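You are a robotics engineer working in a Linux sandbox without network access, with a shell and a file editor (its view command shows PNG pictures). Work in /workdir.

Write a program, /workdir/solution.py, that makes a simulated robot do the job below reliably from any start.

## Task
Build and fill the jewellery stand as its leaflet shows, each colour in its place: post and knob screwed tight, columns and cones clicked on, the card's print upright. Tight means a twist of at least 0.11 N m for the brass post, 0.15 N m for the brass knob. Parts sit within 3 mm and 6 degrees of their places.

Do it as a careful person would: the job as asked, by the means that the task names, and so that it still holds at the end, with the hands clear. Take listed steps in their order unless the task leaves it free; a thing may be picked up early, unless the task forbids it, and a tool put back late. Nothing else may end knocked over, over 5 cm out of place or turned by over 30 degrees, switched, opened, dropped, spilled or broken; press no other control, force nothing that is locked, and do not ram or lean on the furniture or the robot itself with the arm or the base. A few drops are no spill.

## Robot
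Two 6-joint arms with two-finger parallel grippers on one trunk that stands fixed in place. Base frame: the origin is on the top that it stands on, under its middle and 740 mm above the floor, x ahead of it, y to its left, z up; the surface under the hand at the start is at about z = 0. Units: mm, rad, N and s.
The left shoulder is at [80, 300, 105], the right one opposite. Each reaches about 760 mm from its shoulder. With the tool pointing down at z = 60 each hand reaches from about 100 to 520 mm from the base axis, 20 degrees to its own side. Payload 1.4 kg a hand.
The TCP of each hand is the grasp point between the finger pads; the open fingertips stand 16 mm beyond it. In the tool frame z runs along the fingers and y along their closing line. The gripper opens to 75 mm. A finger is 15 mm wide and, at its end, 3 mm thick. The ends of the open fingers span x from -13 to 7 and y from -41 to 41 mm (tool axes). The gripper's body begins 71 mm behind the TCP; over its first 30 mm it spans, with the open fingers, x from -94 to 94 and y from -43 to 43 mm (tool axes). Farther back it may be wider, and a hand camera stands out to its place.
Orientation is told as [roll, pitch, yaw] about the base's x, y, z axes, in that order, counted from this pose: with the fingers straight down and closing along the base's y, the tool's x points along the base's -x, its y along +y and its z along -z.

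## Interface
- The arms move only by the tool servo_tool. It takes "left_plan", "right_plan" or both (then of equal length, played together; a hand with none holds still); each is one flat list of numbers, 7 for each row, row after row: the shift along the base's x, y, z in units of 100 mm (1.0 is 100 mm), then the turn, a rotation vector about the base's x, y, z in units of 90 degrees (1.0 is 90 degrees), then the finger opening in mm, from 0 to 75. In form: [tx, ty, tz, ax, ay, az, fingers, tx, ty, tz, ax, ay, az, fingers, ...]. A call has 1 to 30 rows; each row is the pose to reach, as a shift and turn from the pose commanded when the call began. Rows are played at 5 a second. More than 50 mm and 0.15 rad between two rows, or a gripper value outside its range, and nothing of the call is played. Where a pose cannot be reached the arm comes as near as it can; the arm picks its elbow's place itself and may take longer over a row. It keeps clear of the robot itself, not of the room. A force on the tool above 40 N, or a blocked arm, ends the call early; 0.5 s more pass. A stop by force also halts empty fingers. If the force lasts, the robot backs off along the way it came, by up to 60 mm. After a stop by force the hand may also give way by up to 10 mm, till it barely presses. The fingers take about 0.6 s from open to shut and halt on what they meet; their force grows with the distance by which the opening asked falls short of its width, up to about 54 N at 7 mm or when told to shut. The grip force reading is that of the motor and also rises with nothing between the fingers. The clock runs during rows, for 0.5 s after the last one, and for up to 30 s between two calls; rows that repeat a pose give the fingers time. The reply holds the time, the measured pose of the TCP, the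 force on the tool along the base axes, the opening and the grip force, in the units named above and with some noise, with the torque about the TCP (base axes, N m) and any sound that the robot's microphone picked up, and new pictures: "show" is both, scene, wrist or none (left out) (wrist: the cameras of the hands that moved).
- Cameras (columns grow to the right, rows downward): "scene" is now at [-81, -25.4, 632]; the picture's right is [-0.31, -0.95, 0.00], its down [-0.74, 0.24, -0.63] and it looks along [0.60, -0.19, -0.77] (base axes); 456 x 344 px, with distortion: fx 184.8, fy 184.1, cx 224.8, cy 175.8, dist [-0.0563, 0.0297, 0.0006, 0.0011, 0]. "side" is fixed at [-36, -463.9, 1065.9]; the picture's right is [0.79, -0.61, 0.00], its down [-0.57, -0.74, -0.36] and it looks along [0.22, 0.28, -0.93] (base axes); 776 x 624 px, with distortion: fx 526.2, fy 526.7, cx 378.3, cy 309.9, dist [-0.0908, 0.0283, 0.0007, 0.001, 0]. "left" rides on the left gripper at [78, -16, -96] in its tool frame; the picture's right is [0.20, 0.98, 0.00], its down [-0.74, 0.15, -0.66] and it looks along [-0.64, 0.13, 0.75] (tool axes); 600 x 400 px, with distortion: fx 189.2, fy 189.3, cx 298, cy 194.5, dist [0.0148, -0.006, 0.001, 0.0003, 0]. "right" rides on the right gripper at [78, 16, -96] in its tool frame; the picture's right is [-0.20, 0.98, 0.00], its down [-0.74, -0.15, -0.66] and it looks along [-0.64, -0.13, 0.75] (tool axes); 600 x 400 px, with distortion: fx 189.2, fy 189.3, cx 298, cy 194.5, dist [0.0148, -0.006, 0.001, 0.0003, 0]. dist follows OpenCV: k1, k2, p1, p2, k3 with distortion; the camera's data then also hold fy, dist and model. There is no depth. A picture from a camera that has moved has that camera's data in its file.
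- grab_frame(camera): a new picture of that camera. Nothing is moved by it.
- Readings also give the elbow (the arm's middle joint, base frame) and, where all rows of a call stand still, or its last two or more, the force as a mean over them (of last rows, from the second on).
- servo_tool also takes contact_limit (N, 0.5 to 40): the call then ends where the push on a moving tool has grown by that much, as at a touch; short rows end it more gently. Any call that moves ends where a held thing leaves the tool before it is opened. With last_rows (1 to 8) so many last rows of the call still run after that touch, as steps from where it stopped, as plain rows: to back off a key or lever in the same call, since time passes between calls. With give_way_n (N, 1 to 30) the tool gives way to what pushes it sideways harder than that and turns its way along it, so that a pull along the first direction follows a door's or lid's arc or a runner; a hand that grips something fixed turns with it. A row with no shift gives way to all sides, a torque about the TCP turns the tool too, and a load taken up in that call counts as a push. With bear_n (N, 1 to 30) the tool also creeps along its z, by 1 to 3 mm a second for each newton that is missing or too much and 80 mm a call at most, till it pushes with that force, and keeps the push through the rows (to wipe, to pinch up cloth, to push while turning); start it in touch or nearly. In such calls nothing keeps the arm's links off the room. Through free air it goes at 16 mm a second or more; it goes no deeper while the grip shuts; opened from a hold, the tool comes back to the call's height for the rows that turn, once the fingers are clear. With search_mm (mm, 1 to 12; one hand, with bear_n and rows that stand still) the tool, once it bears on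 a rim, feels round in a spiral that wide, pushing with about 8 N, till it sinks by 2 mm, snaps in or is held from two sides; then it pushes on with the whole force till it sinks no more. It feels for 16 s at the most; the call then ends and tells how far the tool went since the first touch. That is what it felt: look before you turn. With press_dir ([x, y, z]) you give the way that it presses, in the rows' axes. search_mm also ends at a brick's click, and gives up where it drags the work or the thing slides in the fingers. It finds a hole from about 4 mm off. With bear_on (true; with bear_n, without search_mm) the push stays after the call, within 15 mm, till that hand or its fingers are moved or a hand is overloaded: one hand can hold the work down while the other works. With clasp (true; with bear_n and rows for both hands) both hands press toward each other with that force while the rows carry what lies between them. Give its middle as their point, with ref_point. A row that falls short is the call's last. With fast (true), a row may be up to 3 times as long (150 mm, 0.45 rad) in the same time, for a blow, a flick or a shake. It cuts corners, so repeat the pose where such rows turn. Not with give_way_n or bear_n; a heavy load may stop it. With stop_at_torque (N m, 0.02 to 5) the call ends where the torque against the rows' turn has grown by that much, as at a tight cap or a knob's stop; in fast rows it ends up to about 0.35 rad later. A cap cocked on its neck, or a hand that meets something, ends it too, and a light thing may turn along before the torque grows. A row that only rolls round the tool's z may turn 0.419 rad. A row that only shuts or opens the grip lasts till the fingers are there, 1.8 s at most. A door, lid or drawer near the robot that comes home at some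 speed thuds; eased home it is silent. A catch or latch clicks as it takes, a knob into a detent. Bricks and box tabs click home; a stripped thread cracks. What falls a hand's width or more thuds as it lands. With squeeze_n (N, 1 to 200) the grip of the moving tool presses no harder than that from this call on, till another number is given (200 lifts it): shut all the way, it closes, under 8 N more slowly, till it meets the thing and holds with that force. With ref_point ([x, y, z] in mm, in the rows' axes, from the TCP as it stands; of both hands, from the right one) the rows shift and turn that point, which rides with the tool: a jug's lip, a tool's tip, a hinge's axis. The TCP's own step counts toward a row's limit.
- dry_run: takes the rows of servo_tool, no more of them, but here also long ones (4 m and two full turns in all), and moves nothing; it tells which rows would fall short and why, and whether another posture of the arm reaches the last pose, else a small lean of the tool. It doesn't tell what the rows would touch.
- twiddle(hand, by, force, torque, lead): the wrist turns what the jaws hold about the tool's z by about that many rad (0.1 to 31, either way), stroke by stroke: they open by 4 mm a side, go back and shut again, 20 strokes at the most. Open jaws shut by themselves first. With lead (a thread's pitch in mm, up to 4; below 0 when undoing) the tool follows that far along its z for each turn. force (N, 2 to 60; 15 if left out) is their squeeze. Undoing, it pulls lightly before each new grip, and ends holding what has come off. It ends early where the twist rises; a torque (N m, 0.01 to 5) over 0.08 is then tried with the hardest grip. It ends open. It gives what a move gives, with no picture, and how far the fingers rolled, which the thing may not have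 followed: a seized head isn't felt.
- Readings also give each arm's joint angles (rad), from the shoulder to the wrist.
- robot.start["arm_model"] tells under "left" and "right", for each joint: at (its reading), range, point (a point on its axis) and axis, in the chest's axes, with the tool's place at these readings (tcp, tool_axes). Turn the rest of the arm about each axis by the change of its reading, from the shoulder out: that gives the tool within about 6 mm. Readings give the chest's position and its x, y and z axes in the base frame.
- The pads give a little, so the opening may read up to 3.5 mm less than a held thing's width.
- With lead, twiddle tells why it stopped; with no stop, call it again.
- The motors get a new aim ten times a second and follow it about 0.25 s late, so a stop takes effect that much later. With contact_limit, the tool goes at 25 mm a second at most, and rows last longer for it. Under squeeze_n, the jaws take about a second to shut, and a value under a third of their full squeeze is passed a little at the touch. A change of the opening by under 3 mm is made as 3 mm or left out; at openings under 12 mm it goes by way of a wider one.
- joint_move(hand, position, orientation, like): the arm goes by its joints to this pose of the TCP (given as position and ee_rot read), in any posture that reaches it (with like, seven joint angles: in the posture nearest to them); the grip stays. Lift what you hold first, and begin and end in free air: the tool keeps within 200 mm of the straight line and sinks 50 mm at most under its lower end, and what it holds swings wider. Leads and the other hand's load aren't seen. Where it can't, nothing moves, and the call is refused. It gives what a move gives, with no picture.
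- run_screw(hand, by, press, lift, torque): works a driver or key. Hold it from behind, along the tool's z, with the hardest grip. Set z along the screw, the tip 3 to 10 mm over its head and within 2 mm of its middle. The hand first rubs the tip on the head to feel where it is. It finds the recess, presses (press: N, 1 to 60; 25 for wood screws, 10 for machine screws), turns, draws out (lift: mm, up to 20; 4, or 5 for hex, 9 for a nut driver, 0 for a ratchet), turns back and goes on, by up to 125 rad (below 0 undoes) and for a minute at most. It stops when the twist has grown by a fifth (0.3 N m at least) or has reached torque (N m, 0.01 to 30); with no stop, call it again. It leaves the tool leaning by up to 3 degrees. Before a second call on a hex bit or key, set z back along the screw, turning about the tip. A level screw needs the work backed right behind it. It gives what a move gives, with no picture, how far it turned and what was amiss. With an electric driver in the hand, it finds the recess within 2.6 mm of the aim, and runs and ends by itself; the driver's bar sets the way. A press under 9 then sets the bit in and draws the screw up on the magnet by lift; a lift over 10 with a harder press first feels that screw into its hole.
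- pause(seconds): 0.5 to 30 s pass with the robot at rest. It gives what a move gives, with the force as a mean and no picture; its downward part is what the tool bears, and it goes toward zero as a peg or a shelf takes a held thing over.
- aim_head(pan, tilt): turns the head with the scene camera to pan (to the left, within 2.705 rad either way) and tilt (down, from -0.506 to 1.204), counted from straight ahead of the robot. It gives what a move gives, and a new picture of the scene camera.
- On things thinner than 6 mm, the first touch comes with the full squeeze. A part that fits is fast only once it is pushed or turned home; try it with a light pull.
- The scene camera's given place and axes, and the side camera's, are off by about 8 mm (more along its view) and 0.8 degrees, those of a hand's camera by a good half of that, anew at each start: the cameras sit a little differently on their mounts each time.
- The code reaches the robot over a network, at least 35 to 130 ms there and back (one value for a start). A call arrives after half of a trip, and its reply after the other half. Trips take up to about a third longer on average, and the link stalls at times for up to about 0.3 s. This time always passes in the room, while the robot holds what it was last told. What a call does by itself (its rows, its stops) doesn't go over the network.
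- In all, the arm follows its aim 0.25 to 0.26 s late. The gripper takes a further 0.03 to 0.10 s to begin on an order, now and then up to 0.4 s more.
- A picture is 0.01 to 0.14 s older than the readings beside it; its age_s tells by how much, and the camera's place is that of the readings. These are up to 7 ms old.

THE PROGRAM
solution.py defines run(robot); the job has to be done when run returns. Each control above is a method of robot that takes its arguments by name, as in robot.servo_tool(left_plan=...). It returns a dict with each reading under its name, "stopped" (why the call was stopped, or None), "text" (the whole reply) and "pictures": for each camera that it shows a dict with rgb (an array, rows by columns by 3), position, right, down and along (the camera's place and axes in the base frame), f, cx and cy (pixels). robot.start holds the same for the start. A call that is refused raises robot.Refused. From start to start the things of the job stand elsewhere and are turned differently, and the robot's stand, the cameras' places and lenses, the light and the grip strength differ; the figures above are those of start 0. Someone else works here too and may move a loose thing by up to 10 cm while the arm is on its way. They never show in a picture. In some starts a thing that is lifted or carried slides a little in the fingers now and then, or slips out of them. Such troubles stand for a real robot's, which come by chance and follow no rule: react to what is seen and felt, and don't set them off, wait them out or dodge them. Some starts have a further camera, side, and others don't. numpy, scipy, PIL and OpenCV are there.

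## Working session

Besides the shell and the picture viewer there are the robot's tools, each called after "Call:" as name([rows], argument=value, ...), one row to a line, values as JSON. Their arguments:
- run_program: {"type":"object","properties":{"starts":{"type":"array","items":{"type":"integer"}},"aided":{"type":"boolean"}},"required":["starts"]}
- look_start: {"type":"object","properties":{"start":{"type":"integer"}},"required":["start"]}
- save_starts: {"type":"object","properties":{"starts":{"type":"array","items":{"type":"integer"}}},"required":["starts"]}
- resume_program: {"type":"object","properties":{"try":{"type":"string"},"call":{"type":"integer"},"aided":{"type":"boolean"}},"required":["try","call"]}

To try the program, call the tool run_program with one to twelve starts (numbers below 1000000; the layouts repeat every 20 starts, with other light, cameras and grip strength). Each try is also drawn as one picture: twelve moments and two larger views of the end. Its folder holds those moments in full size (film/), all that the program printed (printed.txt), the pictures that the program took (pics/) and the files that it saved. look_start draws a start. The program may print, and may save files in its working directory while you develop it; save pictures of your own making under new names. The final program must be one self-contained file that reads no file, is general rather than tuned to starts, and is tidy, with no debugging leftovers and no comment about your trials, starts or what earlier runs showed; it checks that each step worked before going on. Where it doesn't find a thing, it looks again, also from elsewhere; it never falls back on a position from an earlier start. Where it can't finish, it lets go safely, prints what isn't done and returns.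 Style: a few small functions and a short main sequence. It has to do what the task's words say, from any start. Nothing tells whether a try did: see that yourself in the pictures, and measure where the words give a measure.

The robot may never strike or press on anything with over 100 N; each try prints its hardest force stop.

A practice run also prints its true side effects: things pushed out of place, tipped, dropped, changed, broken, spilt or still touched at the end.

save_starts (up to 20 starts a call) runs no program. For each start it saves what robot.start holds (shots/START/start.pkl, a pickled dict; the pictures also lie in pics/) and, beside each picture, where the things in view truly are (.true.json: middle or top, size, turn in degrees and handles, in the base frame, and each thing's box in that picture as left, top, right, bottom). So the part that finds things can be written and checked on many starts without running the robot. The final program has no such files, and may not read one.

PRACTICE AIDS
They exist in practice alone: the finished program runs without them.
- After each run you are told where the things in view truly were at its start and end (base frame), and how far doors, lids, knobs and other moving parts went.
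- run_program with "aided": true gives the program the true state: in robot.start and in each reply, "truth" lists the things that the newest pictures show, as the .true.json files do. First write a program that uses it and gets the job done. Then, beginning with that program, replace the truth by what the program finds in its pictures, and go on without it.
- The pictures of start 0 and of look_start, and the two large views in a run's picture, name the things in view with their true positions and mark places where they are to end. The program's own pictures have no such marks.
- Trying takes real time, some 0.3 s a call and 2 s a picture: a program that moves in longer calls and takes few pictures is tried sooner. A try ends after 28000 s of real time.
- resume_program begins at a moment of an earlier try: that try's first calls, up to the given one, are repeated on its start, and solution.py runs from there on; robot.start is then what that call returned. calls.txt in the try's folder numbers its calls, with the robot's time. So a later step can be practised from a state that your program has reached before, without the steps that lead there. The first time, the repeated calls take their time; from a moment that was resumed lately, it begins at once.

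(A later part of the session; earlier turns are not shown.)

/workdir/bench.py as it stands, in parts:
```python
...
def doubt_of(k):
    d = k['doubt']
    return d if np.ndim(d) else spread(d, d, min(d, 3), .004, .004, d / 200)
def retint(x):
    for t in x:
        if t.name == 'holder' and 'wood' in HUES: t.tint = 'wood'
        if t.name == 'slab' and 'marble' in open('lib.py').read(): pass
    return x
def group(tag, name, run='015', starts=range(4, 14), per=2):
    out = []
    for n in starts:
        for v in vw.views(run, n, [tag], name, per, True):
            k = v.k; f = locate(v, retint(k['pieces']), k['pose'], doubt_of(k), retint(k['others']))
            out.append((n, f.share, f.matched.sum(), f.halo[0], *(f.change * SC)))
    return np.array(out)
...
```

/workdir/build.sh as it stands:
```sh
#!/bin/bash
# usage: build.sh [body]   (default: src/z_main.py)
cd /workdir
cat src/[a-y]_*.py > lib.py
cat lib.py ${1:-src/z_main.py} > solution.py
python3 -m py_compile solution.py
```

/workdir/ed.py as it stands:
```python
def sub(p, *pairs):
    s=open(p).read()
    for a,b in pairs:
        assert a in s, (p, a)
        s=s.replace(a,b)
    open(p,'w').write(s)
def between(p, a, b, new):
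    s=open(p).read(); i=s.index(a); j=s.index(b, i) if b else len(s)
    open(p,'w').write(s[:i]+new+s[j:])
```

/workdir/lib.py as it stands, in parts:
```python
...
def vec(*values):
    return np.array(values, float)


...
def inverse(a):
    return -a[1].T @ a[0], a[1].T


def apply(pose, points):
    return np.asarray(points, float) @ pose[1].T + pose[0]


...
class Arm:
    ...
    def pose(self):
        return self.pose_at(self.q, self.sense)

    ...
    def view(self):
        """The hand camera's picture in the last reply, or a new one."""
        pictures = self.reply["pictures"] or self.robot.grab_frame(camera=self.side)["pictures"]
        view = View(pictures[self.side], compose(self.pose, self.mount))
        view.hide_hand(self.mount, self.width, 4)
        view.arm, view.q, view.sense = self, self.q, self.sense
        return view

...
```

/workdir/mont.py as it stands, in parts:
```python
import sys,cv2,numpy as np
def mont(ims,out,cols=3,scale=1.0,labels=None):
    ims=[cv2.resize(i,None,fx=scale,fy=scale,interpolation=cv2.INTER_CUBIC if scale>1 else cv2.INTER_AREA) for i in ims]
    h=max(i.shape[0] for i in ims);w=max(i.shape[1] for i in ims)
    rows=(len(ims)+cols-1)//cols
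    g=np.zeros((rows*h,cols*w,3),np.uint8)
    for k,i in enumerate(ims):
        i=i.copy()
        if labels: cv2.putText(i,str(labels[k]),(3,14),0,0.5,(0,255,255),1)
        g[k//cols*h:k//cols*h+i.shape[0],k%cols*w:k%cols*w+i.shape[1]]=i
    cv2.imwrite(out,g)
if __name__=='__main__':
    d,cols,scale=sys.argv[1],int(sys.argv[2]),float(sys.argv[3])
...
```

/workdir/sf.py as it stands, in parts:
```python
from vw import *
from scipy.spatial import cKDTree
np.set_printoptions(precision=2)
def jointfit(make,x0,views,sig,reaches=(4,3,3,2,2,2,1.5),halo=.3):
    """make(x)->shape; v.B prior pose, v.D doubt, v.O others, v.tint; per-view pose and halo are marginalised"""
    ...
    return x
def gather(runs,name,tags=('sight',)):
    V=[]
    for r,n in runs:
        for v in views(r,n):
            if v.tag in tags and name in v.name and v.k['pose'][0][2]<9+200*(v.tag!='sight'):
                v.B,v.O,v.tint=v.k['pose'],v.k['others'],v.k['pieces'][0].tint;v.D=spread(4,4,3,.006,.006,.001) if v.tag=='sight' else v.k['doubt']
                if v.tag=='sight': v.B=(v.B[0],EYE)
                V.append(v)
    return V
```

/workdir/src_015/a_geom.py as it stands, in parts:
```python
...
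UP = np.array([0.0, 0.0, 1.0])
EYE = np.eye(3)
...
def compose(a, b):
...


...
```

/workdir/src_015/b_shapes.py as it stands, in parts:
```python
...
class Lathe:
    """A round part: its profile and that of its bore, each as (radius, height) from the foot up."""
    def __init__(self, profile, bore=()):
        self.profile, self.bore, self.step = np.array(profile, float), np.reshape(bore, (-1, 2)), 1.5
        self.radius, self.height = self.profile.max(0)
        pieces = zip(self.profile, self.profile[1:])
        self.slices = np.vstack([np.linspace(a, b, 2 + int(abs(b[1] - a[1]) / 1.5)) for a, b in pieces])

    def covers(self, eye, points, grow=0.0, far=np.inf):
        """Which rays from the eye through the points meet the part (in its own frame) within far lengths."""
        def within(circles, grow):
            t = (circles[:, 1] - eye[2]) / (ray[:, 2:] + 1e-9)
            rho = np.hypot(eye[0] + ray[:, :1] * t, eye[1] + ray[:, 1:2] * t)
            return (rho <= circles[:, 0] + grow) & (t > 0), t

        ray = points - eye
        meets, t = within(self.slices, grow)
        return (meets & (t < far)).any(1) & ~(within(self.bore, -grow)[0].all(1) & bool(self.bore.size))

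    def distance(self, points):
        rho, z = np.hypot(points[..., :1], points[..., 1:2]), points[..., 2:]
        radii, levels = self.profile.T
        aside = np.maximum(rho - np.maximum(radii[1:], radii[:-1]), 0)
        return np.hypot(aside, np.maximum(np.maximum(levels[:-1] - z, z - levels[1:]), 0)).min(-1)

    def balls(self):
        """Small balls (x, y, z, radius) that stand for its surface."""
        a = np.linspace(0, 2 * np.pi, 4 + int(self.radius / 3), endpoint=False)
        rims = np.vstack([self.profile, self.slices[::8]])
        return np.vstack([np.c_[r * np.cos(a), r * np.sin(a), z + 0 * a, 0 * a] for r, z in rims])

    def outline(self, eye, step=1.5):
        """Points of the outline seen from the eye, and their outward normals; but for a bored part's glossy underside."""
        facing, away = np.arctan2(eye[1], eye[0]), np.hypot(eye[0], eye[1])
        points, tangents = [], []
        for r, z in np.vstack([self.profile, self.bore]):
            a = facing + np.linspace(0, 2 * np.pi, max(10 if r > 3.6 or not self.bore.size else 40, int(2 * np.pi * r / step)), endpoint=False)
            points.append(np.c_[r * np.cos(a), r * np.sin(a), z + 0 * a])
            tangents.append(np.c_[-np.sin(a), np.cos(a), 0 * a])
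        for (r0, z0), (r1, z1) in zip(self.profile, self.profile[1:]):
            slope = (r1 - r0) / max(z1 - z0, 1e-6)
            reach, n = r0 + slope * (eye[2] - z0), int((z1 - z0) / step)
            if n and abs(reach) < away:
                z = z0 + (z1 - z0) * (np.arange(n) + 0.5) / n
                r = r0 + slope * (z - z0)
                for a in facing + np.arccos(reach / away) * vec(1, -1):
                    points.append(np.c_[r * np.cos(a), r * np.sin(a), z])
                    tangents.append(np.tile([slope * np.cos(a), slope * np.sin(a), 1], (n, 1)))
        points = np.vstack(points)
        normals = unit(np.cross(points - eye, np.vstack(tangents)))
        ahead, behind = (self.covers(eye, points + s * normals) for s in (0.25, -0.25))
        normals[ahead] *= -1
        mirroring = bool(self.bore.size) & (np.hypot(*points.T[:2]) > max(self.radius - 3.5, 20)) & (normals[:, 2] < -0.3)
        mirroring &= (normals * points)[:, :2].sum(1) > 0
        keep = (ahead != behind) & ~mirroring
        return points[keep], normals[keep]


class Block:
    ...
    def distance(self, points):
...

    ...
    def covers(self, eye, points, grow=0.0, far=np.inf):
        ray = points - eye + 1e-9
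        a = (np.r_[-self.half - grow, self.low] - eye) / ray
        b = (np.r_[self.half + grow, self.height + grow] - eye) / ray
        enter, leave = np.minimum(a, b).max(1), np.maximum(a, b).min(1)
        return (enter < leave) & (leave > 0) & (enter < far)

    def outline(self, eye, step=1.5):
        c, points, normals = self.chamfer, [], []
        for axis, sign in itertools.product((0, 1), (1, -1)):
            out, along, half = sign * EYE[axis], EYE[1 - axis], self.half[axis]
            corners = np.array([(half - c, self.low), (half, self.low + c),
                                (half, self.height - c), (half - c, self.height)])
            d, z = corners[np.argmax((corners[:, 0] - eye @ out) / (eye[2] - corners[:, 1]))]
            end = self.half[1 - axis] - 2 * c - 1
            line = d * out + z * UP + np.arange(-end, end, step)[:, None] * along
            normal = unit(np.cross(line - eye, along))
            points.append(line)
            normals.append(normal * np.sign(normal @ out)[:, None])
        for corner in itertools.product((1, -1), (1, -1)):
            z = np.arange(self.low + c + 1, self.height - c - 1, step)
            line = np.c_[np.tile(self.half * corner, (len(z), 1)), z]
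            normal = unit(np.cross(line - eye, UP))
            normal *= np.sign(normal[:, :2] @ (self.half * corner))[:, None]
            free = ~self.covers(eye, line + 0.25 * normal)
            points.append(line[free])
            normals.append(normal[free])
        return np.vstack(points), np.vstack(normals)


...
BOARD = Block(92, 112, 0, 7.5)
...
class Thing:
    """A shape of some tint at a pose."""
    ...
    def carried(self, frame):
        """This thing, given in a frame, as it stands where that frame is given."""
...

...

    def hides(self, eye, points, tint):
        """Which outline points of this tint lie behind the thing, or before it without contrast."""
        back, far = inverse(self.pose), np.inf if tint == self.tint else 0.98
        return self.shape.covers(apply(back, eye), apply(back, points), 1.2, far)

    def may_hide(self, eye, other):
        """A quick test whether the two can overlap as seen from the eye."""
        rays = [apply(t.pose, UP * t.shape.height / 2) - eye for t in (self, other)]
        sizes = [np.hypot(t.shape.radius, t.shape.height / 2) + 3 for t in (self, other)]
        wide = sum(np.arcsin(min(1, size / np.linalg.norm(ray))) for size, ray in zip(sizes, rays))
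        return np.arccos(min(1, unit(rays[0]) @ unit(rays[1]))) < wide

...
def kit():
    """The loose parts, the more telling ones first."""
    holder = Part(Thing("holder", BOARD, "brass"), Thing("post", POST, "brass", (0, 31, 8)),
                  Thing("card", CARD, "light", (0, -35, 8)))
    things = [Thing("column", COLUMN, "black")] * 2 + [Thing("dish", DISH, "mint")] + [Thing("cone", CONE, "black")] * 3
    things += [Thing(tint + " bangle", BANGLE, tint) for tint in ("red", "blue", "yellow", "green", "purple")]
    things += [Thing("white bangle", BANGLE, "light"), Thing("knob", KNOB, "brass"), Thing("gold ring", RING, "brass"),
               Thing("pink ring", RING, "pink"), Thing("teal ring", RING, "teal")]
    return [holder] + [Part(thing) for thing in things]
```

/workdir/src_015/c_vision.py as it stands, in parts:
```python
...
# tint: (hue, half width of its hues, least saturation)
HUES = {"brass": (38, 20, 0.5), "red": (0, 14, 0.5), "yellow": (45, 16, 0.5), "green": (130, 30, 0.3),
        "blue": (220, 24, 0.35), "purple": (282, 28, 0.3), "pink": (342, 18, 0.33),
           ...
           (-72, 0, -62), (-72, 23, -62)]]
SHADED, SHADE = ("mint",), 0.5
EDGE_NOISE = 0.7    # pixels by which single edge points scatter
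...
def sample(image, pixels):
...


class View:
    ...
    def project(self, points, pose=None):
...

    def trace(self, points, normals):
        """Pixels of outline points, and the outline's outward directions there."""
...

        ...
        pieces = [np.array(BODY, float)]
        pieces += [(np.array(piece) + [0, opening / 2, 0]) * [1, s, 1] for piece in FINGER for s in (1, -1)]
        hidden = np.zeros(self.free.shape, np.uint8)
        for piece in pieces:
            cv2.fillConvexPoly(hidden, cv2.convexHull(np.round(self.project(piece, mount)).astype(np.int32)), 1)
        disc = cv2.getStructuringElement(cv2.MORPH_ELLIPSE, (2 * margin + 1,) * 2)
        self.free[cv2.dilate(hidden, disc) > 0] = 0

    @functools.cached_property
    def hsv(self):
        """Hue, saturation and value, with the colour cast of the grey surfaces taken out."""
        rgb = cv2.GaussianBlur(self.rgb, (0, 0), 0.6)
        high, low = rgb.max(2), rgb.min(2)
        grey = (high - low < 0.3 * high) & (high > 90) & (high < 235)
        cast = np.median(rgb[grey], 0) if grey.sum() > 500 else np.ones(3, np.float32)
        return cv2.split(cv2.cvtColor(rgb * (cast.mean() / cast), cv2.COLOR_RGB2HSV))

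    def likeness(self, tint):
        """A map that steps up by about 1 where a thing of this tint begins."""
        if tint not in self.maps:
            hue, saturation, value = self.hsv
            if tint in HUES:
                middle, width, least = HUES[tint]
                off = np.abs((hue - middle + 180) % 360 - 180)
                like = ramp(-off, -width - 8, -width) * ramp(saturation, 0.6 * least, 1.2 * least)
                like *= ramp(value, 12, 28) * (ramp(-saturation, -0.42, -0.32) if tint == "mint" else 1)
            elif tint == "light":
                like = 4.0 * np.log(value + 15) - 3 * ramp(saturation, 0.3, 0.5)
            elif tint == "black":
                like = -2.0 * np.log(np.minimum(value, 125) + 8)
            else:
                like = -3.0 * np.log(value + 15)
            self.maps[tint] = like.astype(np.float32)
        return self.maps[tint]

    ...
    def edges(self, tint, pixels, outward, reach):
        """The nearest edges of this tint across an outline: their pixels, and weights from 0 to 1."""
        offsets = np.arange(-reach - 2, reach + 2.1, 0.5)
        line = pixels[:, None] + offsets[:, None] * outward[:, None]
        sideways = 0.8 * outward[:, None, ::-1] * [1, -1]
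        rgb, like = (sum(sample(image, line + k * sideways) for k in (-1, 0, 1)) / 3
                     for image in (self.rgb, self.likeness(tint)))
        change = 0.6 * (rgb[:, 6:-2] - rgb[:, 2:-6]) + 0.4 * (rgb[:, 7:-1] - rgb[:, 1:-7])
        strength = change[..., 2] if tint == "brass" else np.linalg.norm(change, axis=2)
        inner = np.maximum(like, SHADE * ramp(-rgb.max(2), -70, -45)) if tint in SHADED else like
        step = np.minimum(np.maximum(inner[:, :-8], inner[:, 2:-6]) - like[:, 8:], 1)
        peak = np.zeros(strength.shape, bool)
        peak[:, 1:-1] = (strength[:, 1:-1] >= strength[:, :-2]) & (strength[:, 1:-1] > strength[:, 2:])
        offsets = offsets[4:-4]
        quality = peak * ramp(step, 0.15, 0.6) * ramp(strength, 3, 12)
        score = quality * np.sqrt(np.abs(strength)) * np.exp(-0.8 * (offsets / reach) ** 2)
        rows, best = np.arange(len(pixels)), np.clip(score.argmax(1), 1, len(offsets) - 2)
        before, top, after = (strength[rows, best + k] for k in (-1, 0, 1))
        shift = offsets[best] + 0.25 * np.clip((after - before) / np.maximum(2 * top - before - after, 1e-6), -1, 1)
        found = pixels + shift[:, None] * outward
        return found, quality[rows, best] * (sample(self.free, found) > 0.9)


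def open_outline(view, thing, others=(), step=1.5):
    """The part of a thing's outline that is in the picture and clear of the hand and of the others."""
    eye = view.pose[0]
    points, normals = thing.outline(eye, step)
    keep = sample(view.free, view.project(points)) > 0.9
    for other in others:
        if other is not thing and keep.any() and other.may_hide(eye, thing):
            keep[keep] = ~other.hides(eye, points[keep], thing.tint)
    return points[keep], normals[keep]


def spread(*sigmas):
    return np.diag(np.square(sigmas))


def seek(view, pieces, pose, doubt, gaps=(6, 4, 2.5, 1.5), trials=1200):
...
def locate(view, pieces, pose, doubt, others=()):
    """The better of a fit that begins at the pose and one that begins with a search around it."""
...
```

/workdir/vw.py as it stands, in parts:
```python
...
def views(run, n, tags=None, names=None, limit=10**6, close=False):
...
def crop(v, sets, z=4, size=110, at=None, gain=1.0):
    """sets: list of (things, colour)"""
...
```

```bash
cd /workdir; python3 - <<'E'
from ed import *
between('src/b_shapes.py','        pieces = zip(self.profile, self.profile[1:])','    def distance(self, points):\n        rho','''        self.walls = np.array([(*a, *b) for a, b in zip(self.profile, self.profile[1:]) if b[1] > a[1]])

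    def depth(self, eye, points, grow=0.0):
        """After how many lengths the rays from the eye to the points meet the part (in its own frame); inf if never."""
        (x, y, z), (dx, dy, dz), (r0, z0, r1, z1) = eye, (points - eye + 1e-9).T[..., None], self.walls.T
        slope = (r1 - r0) / (z1 - z0)
        r, dr = r0 + grow + slope * (z - z0), slope * dz
        a, b, c = dx * dx + dy * dy - dr * dr, x * dx + y * dy - r * dr, x * x + y * y - r * r
        first, last = np.sort([(z0 - z) / dz, (z1 - z) / dz], 0)
        square = b * b - a * c
        side = np.where(square > 0, (-b - np.sqrt(np.abs(square))) / a, np.inf)
        t = np.where((a * first + 2 * b) * first + c <= 0, first, side)
        t = np.where((t >= first) & (t <= last) & (t > 0), t, np.inf).min(1)
        across = (self.bore[:, 1] - z) / dz
        through = (np.hypot(x + across * dx, y + across * dy) <= self.bore[:, 0] - grow).all(1) & bool(self.bore.size)
        return np.where(through, np.inf, t)

''')
sub('src/b_shapes.py',
("        rims = np.vstack([self.profile, self.slices[::8]])\n","        rims = np.vstack([np.linspace(wall[:2], wall[2:], 2 + int((wall[3] - wall[1]) / 14)) for wall in self.walls])\n"),
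("(self.covers(eye, points + s * normals) for s in (0.25, -0.25))","(self.depth(eye, points + s * normals) < np.inf for s in (0.25, -0.25))"),
("    def covers(self, eye, points, grow=0.0, far=np.inf):\n        ray = points - eye + 1e-9","    def depth(self, eye, points, grow=0.0):\n        ray = points - eye + 1e-9"),
("        return (enter < leave) & (leave > 0) & (enter < far)","        return np.where((enter < leave) & (leave > 0), enter, np.inf)"),
("free = ~self.covers(eye, line + 0.25 * normal)","free = self.depth(eye, line + 0.25 * normal) == np.inf"),
('Thing("holder", BOARD, "brass")','Thing("holder", BOARD, "wood")'))
between('src/b_shapes.py','    def hides(self','    def may_hide','''    def depth(self, eye, points):
        back = inverse(self.pose)
        return self.shape.depth(apply(back, eye), apply(back, points), 1.2)

''')
between('src/c_vision.py','def open_outline','def spread','''def open_outline(view, thing, others=(), step=1.5):
    """The part of a thing's outline that is in the picture, neither hidden nor set off against its own tint."""
    eye = view.pose[0]
    points, normals = thing.outline(eye, step)
    nearest, alike = np.full(len(points), np.inf), np.zeros(len(points), bool)
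    for other in others:
        if other is not thing and other.may_hide(eye, thing):
            depth = other.depth(eye, points)
            alike[depth < nearest] = other.tint == thing.tint
            nearest = np.minimum(nearest, depth)
    keep = (sample(view.free, view.project(points)) > 0.9) & (nearest > 0.98) & ~alike
    return points[keep], normals[keep]


''')
sub('src/c_vision.py',
('HUES = {"brass": (38, 20, 0.5), "red"','HUES = {"brass": (38, 20, 0.3), "wood": (38, 20, 0.5), "red"'),
('''    @functools.cached_property
    def hsv(self):
        """Hue, saturation and value, with the colour cast of the grey surfaces taken out."""
''','''    @functools.cached_property
    def balanced(self):
        """The smoothed picture with the colour cast of the grey surfaces taken out."""
'''),
('''        return cv2.split(cv2.cvtColor(rgb * (cast.mean() / cast), cv2.COLOR_RGB2HSV))
''','''        return rgb * (cast.mean() / cast)
'''),
('''            hue, saturation, value = self.hsv
''','''            hue, saturation, value = cv2.split(cv2.cvtColor(self.balanced, cv2.COLOR_RGB2HSV))
'''),
('''if tint == "mint" else 1)
''','''if tint == "mint" else 1)
                if tint == "brass":
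                    red, green, blue = cv2.split(self.balanced + 10)
                    like *= np.clip(P[0] * (np.log((red + green) / 2 / blue) - P[1]), 0, P[2])
'''),
('''strength = change[..., 2] if tint == "brass" else np.linalg.norm(change, axis=2)''','''strength = change @ CHANNELS[tint] if tint in CHANNELS else np.linalg.norm(change, axis=2)'''),
('SHADED, SHADE =','P = [1.6, 0.2, 1.8]\nCHANNELS = {"brass": vec(-0.5, -0.5, 1), "wood": vec(0, 0, 1)}\nSHADED, SHADE ='))
E
./build.sh x7.py; cat > t1.py <<'E'
import lib,bench,sys
from lib import *
G="sight:knob sight:gold sight:holder held:post held:knob held:gold placed:post placed:knob placed:gold".split()
for P,C in [([1.6,.2,1.8],(-.5,-.5,1)),([1.6,.2,1.8],(-.3,-.3,1)),([1.6,.2,1.8],(-.4,-.4,1)),([2,.2,2],(-.4,-.4,1)),([1.6,.2,1.8],(-.7,0,1)),([1.6,.2,1.8],(-.8,0,.8))]:
    lib.P[:]=P; lib.CHANNELS['brass']=vec(*C)
    A=[bench.group(*g.split(':')) for g in G]
    print(P,C,' '.join('%.2f/%.2f/%.2f'%(a[:,1].mean(),np.percentile(a[:,1],15),a[:,3].mean()) for a in A),flush=True)
E
python3 t1.py
```

```text
[1.6, 0.2, 1.8] (-0.5, -0.5, 1) 0.88/0.88/0.09 0.89/0.83/-0.14 0.64/0.58/-0.18 0.68/0.58/-0.24 0.84/0.68/0.05 0.92/0.85/-0.23 0.58/0.39/-0.13 0.76/0.52/-0.03 0.63/0.58/0.01
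[1.6, 0.2, 1.8] (-0.3, -0.3, 1) 0.87/0.86/0.01 0.93/0.88/-0.13 0.66/0.62/-0.13 0.76/0.68/-0.32 0.83/0.68/-0.04 0.91/0.84/-0.16 0.73/0.70/-0.14 0.73/0.55/-0.23 0.83/0.81/-0.13
[1.6, 0.2, 1.8] (-0.4, -0.4, 1) 0.91/0.90/0.05 0.93/0.88/-0.14 0.67/0.63/-0.14 0.78/0.67/-0.35 0.86/0.73/0.01 0.95/0.92/-0.21 0.75/0.67/-0.16 0.75/0.52/-0.12 0.71/0.64/-0.05
[2, 0.2, 2] (-0.4, -0.4, 1) 0.91/0.91/0.05 0.93/0.88/-0.13 0.68/0.63/-0.13 0.78/0.68/-0.36 0.86/0.73/0.01 0.95/0.92/-0.21 0.75/0.67/-0.16 0.76/0.54/-0.12 0.72/0.65/-0.04
[1.6, 0.2, 1.8] (-0.7, 0, 1) 0.90/0.89/0.04 0.94/0.88/-0.10 0.67/0.63/-0.14 0.79/0.73/-0.34 0.85/0.71/0.01 0.95/0.92/-0.16 0.76/0.68/-0.13 0.73/0.54/-0.15 0.75/0.70/-0.07
[1.6, 0.2, 1.8] (-0.8, 0, 0.8) 0.88/0.87/0.11 0.90/0.84/-0.11 0.64/0.58/-0.18 0.70/0.58/-0.21 0.82/0.66/0.07 0.94/0.90/-0.17 0.60/0.40/-0.10 0.76/0.55/-0.02 0.61/0.55/0.03
```

```bash
cd /workdir; python3 - <<'E'
from ed import *
sub('src/c_vision.py',('np.clip(P[0] * (np.log((red + green) / 2 / blue) - P[1]), 0, P[2])','np.clip(1.8 * (np.log((red + green) / 2 / blue) - 0.2), 0, 2)'),('P = [1.6, 0.2, 1.8]\nCHANNELS = {"brass": vec(-0.5, -0.5, 1), ','# The mix of red, green and blue that rises most cleanly outward across the edge of a tint.\nCHANNELS = {"brass": vec(-0.5, -0.2, 1), '))
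sub('sf.py',("        for v in views(r,n):\n            if v.tag in tags and name in v.name and","        for v in views(r,n,tags,name,per,True):\n            if"),("def gather(runs,name,tags=('sight',)):","def gather(runs,name,tags=('sight',),per=4):"),("v.B,v.O,v.tint=v.k['pose'],v.k['others'],","v.B,v.O,v.tint=v.k['pose'],bench.retint(v.k['others']),"),("from vw import *","from vw import *\nimport bench"))
E
./build.sh x7.py; cat > t2.py <<'E'
from sf import *
R=[('015',n) for n in range(4,14)]
post=lambda x: Lathe([(x[0]-x[1],0),(x[0],x[1]),(x[0],x[2]),(x[3],x[2]),(x[3],x[4]),(x[5],x[4]),(x[5],x[6]),(x[7],x[6]),(x[7],x[8])])
x0=[10.5,1,20.7,7.8,84.6,10.8,89.7,2.9,103.7]
H=gather(R,'post',('held',),3)
jointfit(post,x0,H,[1,1,2,1,2,1,.3,1,2])
P=[]
for r,n in R:
    if n in (8,9): continue
    W=gather([(r,n)],'post',('placed',),40)
    for v in W[-3:]: v.D=spread(.4,.4,.4,.004,.004,.01); P.append(v)
    del W
jointfit(post,x0,P,[1,1,2,1,2,1,2,1,2])
x=jointfit(post,x0,P+H,[1,1,2,1,2,1,2,1,2])
ims=[crop(v,[([Thing('x',post(x),'brass',*v.f.pose)],(0,255,0))],4,110) for v in P[2:12:3]]
mont(ims,'v/m.png',4,1,['']*4)
E
python3 t2.py
```

```text
29 rms 0.28 share 0.72 halo 0.04 0.18 [  9.56  -0.48  15.8    8.06  72.16   8.66  90.04   3.08 103.95] +- [0.44 0.52 1.29 0.05 0.75 0.07 0.29 0.66 1.61]
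24 rms 0.25 share 0.93 halo -0.02 0.11 [ 10.88   8.46  22.58   7.46  85.15  10.6   90.77   2.72 103.94] +- [0.07 0.3  0.31 0.05 0.22 0.05 0.18 0.07 0.21]
51 rms 0.27 share 0.66 halo -0.1 0.2 [ 11.08   6.2   22.41   7.7   84.77  10.72  90.74   2.8  104.1 ] +- [0.05 0.15 0.25 0.04 0.2  0.04 0.15 0.08 0.22]
```

View /workdir/v/m.png

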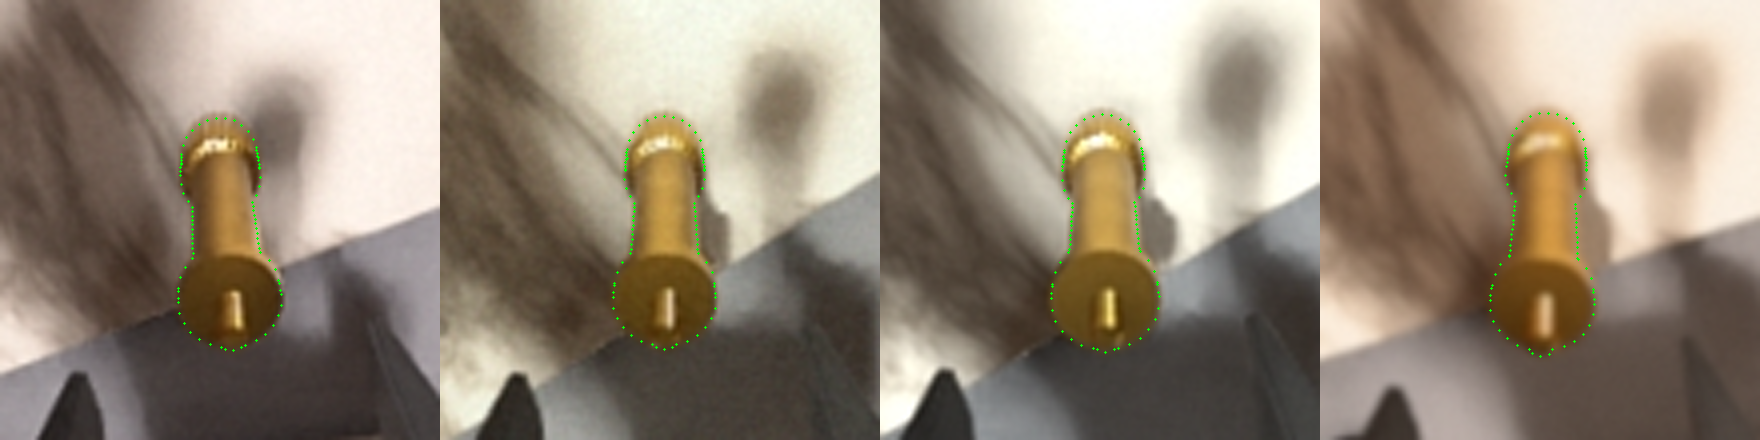

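```bash
cd /workdir; python3 - <<'E'
from vw import *
ims=[]
W=views('015',8,['placed'],'post')
for v in W:
    if 310<v.t<322: ims.append(crop(v,[],6,90,at=v.project(apply(v.k['pose'],UP*0))+[-25,5]))
W=views('015',9,['placed'],'post')
for v in W:
    if 164<v.t<166 or 200<v.t<202: ims.append(crop(v,[],6,90,at=v.project(apply(v.k['pose'],UP*0))+[25,5]))
mont(ims[-4:],'v/m.png',2,1,['']*4)
E
```

```text
Traceback (most recent call last):
  File "<stdin>", line 5, in <module>
  File "/workdir/vw.py", line 24, in crop
    t = sets[0][0][0]
        ~~~~^^^
IndexError: list index out of range
```

View /workdir/v/m.png

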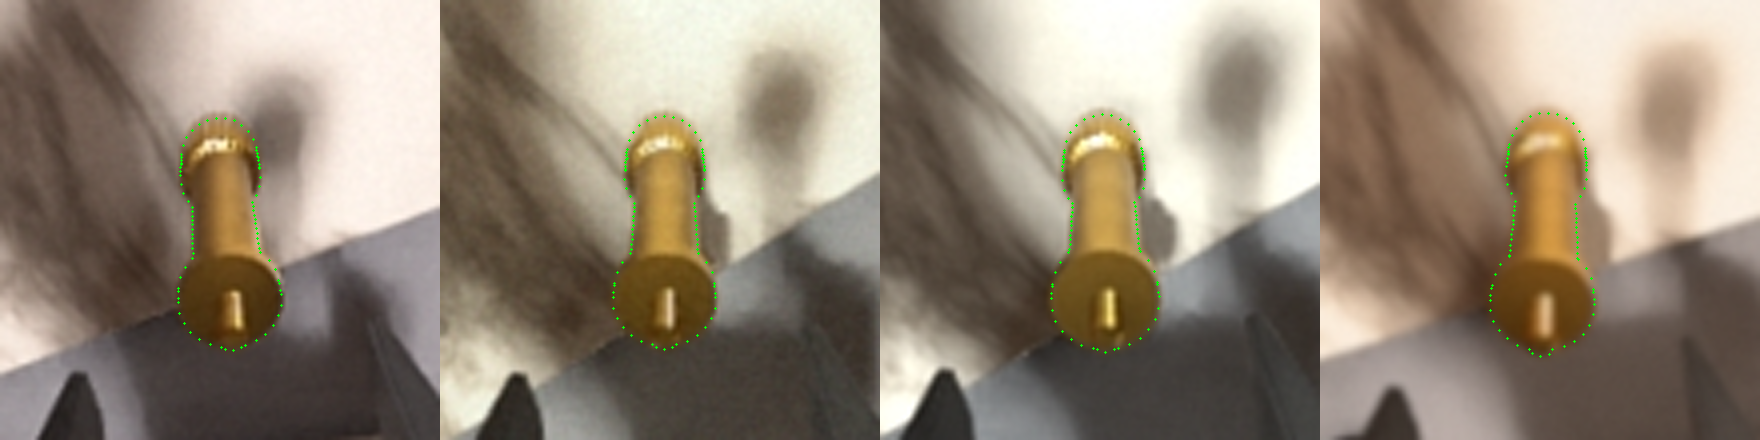

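```bash
cd /workdir; python3 - <<'E'
from ed import *
sub('vw.py',("    t = sets[0][0][0]\n","    t = sets[0][0][0] if sets else None\n"))
from vw import *
ims=[]
W=views('015',8,['placed'],'post')
for v in W:
    if 315<v.t<320: ims.append(crop(v,[],5,90,at=v.project(apply(v.k['pose'],UP*0))+[-25,5]))
W=views('015',9,['placed'],'post')
for v in W:
    if 164<v.t<166 or 200<v.t<202: ims.append(crop(v,[],5,90,at=v.project(apply(v.k['pose'],UP*0))+[25,5]))
mont(ims[-4:],'v/m.png',2,1,['']*4)
E
```

```text
(no output)
```

View /workdir/v/m.png

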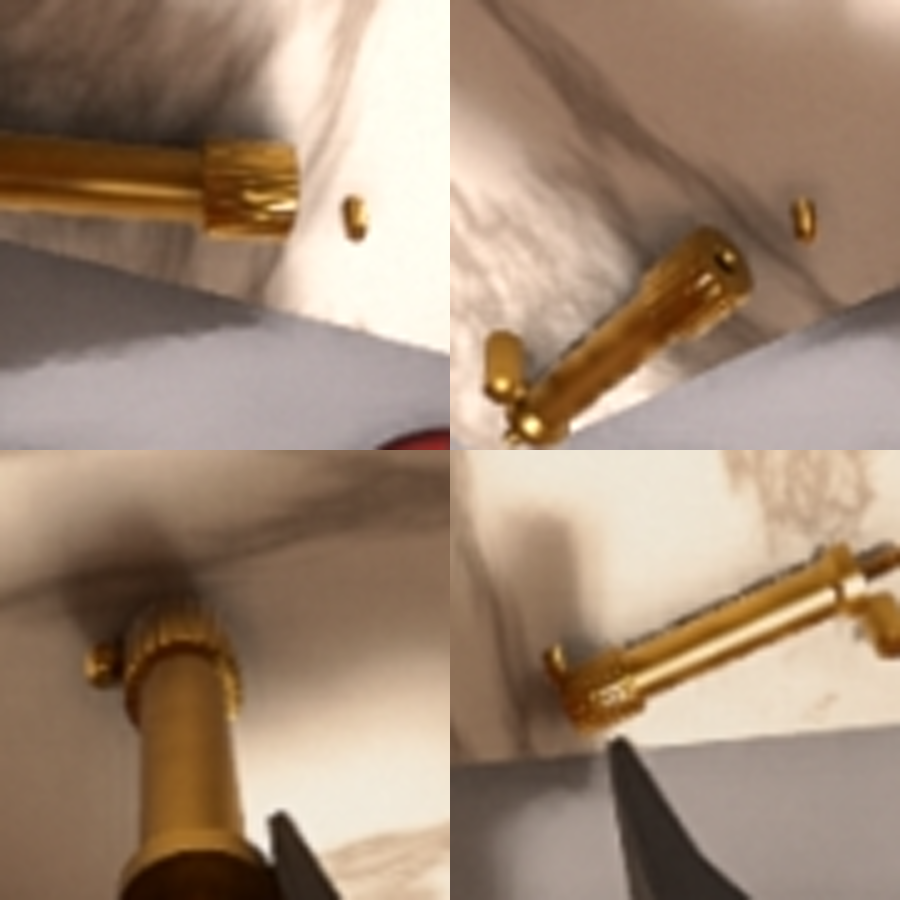

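```bash
cd /workdir; cat > t2.py <<'E'
from sf import *
R=[('015',n) for n in range(4,14)]
knob=lambda x: Lathe([(x[0],0),(x[0],x[1]),(x[2]-1,x[1]),(x[2],x[1]+x[3]),(x[2],x[4]-x[5]),(x[2]-x[5],x[4])])
x0=[7.6,17.8,12.7,2,29.9,1.2]; sig=[1,2,1,1,2,1]
S=gather([r for r in R if r[1] not in (6,11)],'knob',('sight',),2); H=gather([r for r in R if r[1]!=11],'knob',('held',),2)
jointfit(knob,x0,S,sig); jointfit(knob,x0,H,sig); jointfit(knob,x0,S+H,sig)
del S,H
ring=lambda x: Lathe([(x[0]-x[1],0),(x[0],2.5),(x[0],7.5),(x[0]-x[1],10)],[(x[2]+x[3],0),(x[2],2.5),(x[2],7.5),(x[2]+x[3],10)])
for c in ('gold','pink','teal'):
    S=gather(R,c,('sight',),3); H=gather(R,c,('held',),2)
    jointfit(ring,[11.5,.5,8.3,1],S+H,[1,1,1,1]); del S,H
dish=lambda x: Lathe([(x[0],0),(x[1],4),(x[2],x[3]-1),(x[2]-.8,x[3])],[(3.5,0),(3.5,3)])
S=gather(R,'dish',('sight',),2); H=gather(R,'dish',('held',),2)
x=jointfit(dish,[34,35.5,36,16.5],S,[3,3,.2,2]); jointfit(dish,[34,35.5,36,16.5],H,[3,3,.2,2]);x=jointfit(dish,[34,35.5,36,16.5],S+H,[3,3,.2,2])
ims=[crop(v,[([Thing('x',dish(x),'brass',*v.f.pose)],(0,255,0))],2,150) for v in S[::4][:4]+H[1::4][:4]]
mont(ims,'v/m.png',4,1,['%.2f'%v.f.share for v in S[::4][:4]+H[1::4][:4]])
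E
python3 t2.py
```

```text
12 rms 0.29 share 0.96 halo 0.02 0.1 [ 7.72 16.35 12.34  2.25 30.19  0.57] +- [0.11 0.25 0.1  0.21 0.25 0.08]Traceback (most recent call last):
  File "/workdir/t2.py", line 6, in <module>
    jointfit(knob,x0,S,sig); jointfit(knob,x0,H,sig); jointfit(knob,x0,S+H,sig)
                             ~~~~~~~~^^^^^^^^^^^^^^^
  File "/workdir/sf.py", line 27, in jointfit
    b=np.concatenate(res);print(len(res),'rms',np.sqrt((b[b!=0]**2).mean()).round(2),'share',np.mean(sh).round(2),'halo',np.mean(ha).round(2),np.std(ha).round(2),x,'+-',np.sqrt(np.diag(np.linalg.inv(H))))
ValueError: need at least one array to concatenate
```

View /workdir/v/m.png

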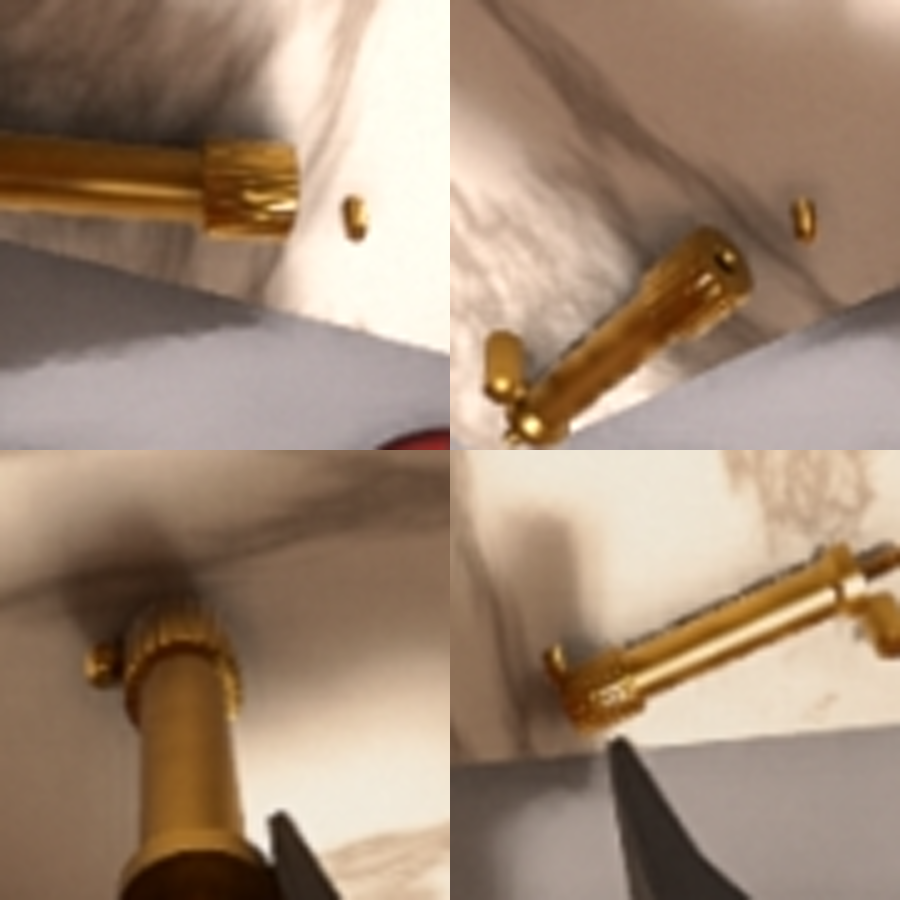

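```bash
cd /workdir; python3 - <<'E'
from ed import *
sub('sf.py',("                V.append(v)","                if v.tag=='held':\n                    v.B=compose(v.B,v.k['pieces'][0].pose); d=v.B[0]-v.k['pose'][0]; A=np.eye(6); A[:3,3:]=np.cross(EYE,d).T; v.D=A@v.D@A.T\n                V.append(v)"),("<9+200*","<9+300*"))
E
cat >> t2.py <<'E'
del S,H
post=lambda x: Lathe([(x[0]-1,x[1]),(x[0],x[1]+1),(x[0],x[2]),(x[3],x[2]),(x[3],x[4]),(x[5],x[4]),(x[5],x[6]),(x[7],x[6]),(x[7],x[8])])
x0=[10.8,1,22,7.6,85,10.7,90.3,2.8,104]
H=gather(R,'post',('held',),3)
jointfit(post,x0,H,[1,3,2,1,2,1,.3,1,2])
P=[]
for r,n in R:
    if n in (8,9): continue
    W=gather([(r,n)],'post',('placed',),40)
    for v in W[-3:]: v.D=spread(.4,.4,.4,.004,.004,.01); P.append(v)
    del W
jointfit(post,x0,P,[1,3,2,1,2,1,2,1,2])
x=jointfit(post,x0,P+H,[1,3,2,1,2,1,2,1,2])
E
python3 t2.py
```

```text
12 rms 0.29 share 0.96 halo 0.02 0.1 [ 7.72 16.35 12.34  2.25 30.19  0.57] +- [0.11 0.25 0.1  0.21 0.25 0.08]
10 rms 0.25 share 0.9 halo 0.01 0.07 [ 7.44 17.29 11.98  1.48 31.09  0.32] +- [0.09 0.66 0.41 0.25 0.39 0.35]
22 rms 0.29 share 0.93 halo 0.0 0.09 [ 7.48 17.04 12.31  1.98 31.14  1.03] +- [0.07 0.2  0.07 0.19 0.14 0.04]
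25 rms 0.28 share 0.95 halo 0.04 0.09 [11.49  0.73  8.34  1.47] +- [0.07 0.04 0.08 0.06]
22 rms 0.3 share 0.84 halo -0.01 0.09 [11.54  0.69  7.69  1.92] +- [0.08 0.05 0.08 0.07]
25 rms 0.31 share 0.73 halo 0.01 0.12 [11.9   0.95  7.99  1.75] +- [0.08 0.05 0.08 0.07]
15 rms 0.26 share 0.66 halo 0.01 0.04 [33.34 33.53 36.29 16.87] +- [0.14 0.16 0.14 0.1 ]
16 rms 0.29 share 0.63 halo -0.15 0.09 [33.87 34.68 36.05 16.18] +- [0.12 0.11 0.11 0.12]
31 rms 0.28 share 0.63 halo -0.05 0.08 [33.57 34.13 36.24 16.53] +- [0.1  0.1  0.09 0.08]
30 rms 0.3 share 0.81 halo -0.01 0.1 [ 10.78  -1.75  20.51   7.32  85.    10.46  90.06   2.58 104.32] +- [0.07 0.62 0.5  0.05 2.   0.36 0.24 0.05 0.26]
24 rms 0.25 share 0.94 halo -0.02 0.11 [ 10.9    8.72  22.78   7.44  85.38  10.58  90.98   2.72 104.13] +- [0.07 0.31 0.31 0.05 0.22 0.05 0.18 0.07 0.21]
54 rms 0.28 share 0.85 halo 0.01 0.13 [ 10.69   4.6   23.7    7.31  85.37  10.52  90.81   2.63 104.42] +- [0.04 0.28 0.24 0.03 0.21 0.04 0.16 0.04 0.17]
```

```bash
cd /workdir; python3 - <<'E'
from ed import *
between('src/b_shapes.py','POST = Lathe','COLUMN =','''POST = Lathe([(10.7, 0), (10.7, 22), (7.35, 22), (7.35, 85.3), (10.55, 85.3), (10.55, 90.3), (2.65, 90.3), (2.65, 104.2)])
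DISH = Lathe([(33.6, 0), (34.2, 4), (36.2, 15.5), (35.4, 16.5)], [(3.5, 0), (3.5, 3)])
KNOB = Lathe([(7.6, 0), (7.6, 16.8), (11.3, 16.8), (12.35, 19), (12.35, 29.6), (11.5, 30.5)])
''')
between('src/b_shapes.py','RING = Lathe','CARD =','''RING = Lathe([(10.8, 0), (11.55, 2.5), (11.55, 7.5), (10.8, 10)], [(9.8, 0), (8.1, 2.5), (8.1, 7.5), (9.8, 10)])
''')
E
./build.sh x7.py; cat > t3.py <<'E'
from sf import *
ims=[];lab=[]
for n,tag,i in [(6,'sight',1),(7,'sight',1),(7,'sight',3),(10,'sight',0),(10,'held',2),(7,'held',2),(5,'held',2),(4,'placed',0)]:
    v=views('015',n,[tag],'dish',i+1,True)[i]; k=v.k
    f=locate(v,k['pieces'],k['pose'],bench.doubt_of(k),k['others']); t=k['pieces'][0].carried(f.pose)
    P,N=open_outline(v,t,k['others'],3); px,o=v.trace(P,N); fo,w=v.edges(t.tint,px,o,3)
    c=v.project(apply(t.pose,UP*8)); z,size=2,170
    im=crop(v,[],z,size,at=c); x0,y0=int(np.clip(c[0]-size/2,0,600-size)),int(np.clip(c[1]-size/2,0,400-size))
    for a,b,ww in zip(px,fo,w):
        cv2.circle(im,tuple(np.round((a-[x0,y0]+.5)*z-.5).astype(int)),1,(0,255,0) if ww>.3 and np.linalg.norm(a-b)<.9 else (0,0,255),-1)
    ims.append(im);lab.append('%d %s %.2f'%(n,tag,f.share))
mont(ims,'v/m.png',4,1,lab)
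E
python3 t3.py
```

```text
(no output)
```

View /workdir/v/m.png

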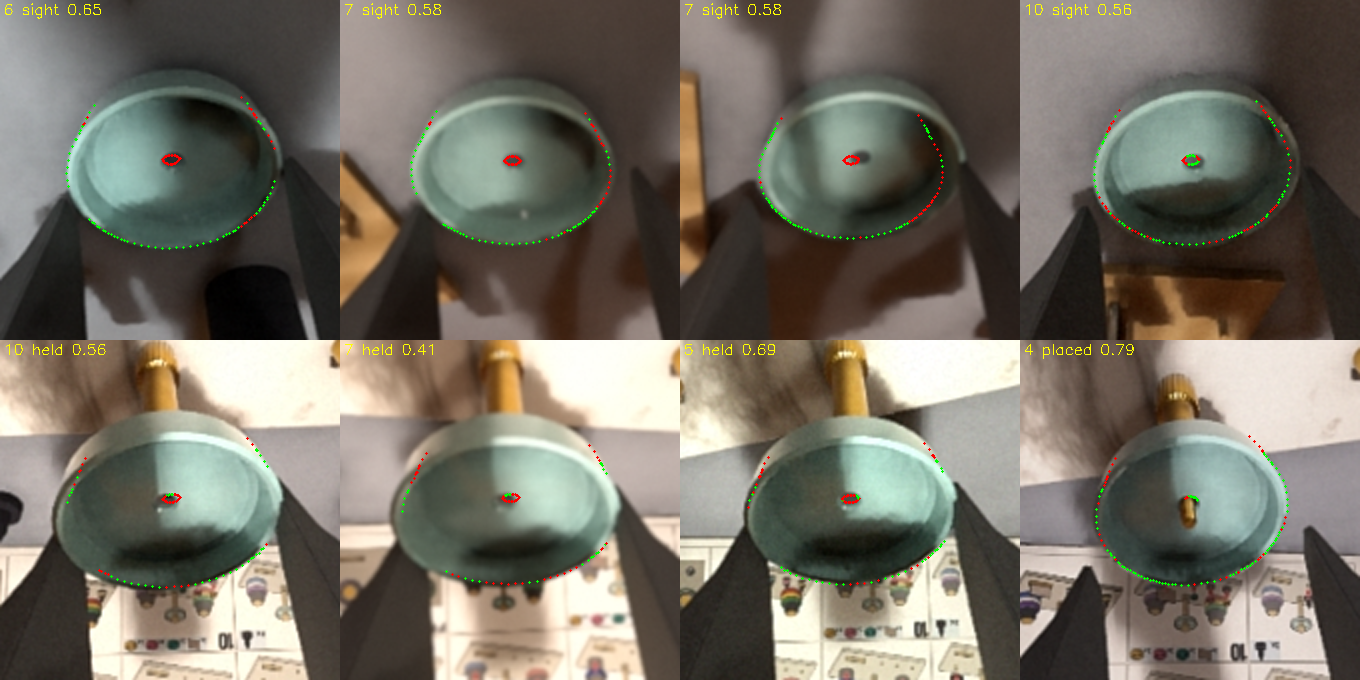

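```bash
cd /workdir; cat > t3.py <<'E'
from sf import *
ims=[];lab=[]
for n,tag,i in [(6,'sight',1),(7,'sight',3),(10,'sight',0),(13,'sight',0),(10,'held',2),(7,'held',2),(5,'held',2),(4,'placed',0)]:
    v=views('015',n,[tag],'dish',i+1,True)[i]; k=v.k
    t=k['pieces'][0].carried(k['pose']); c=v.project(apply(t.pose,UP*8)).astype(int)
    b=v.balanced[c[1]-70:c[1]+70,c[0]-70:c[0]+70]+10
    g=np.log(b[...,1]/b[...,0])
    ims.append(cv2.cvtColor(cv2.resize(np.uint8(np.clip(110+g*500,0,255)),None,fx=2,fy=2,interpolation=cv2.INTER_CUBIC),cv2.COLOR_GRAY2BGR));lab.append('%d %s'%(n,tag))
mont(ims,'v/m.png',4,1,lab)
E
python3 t3.py
```

```text
(no output)
```

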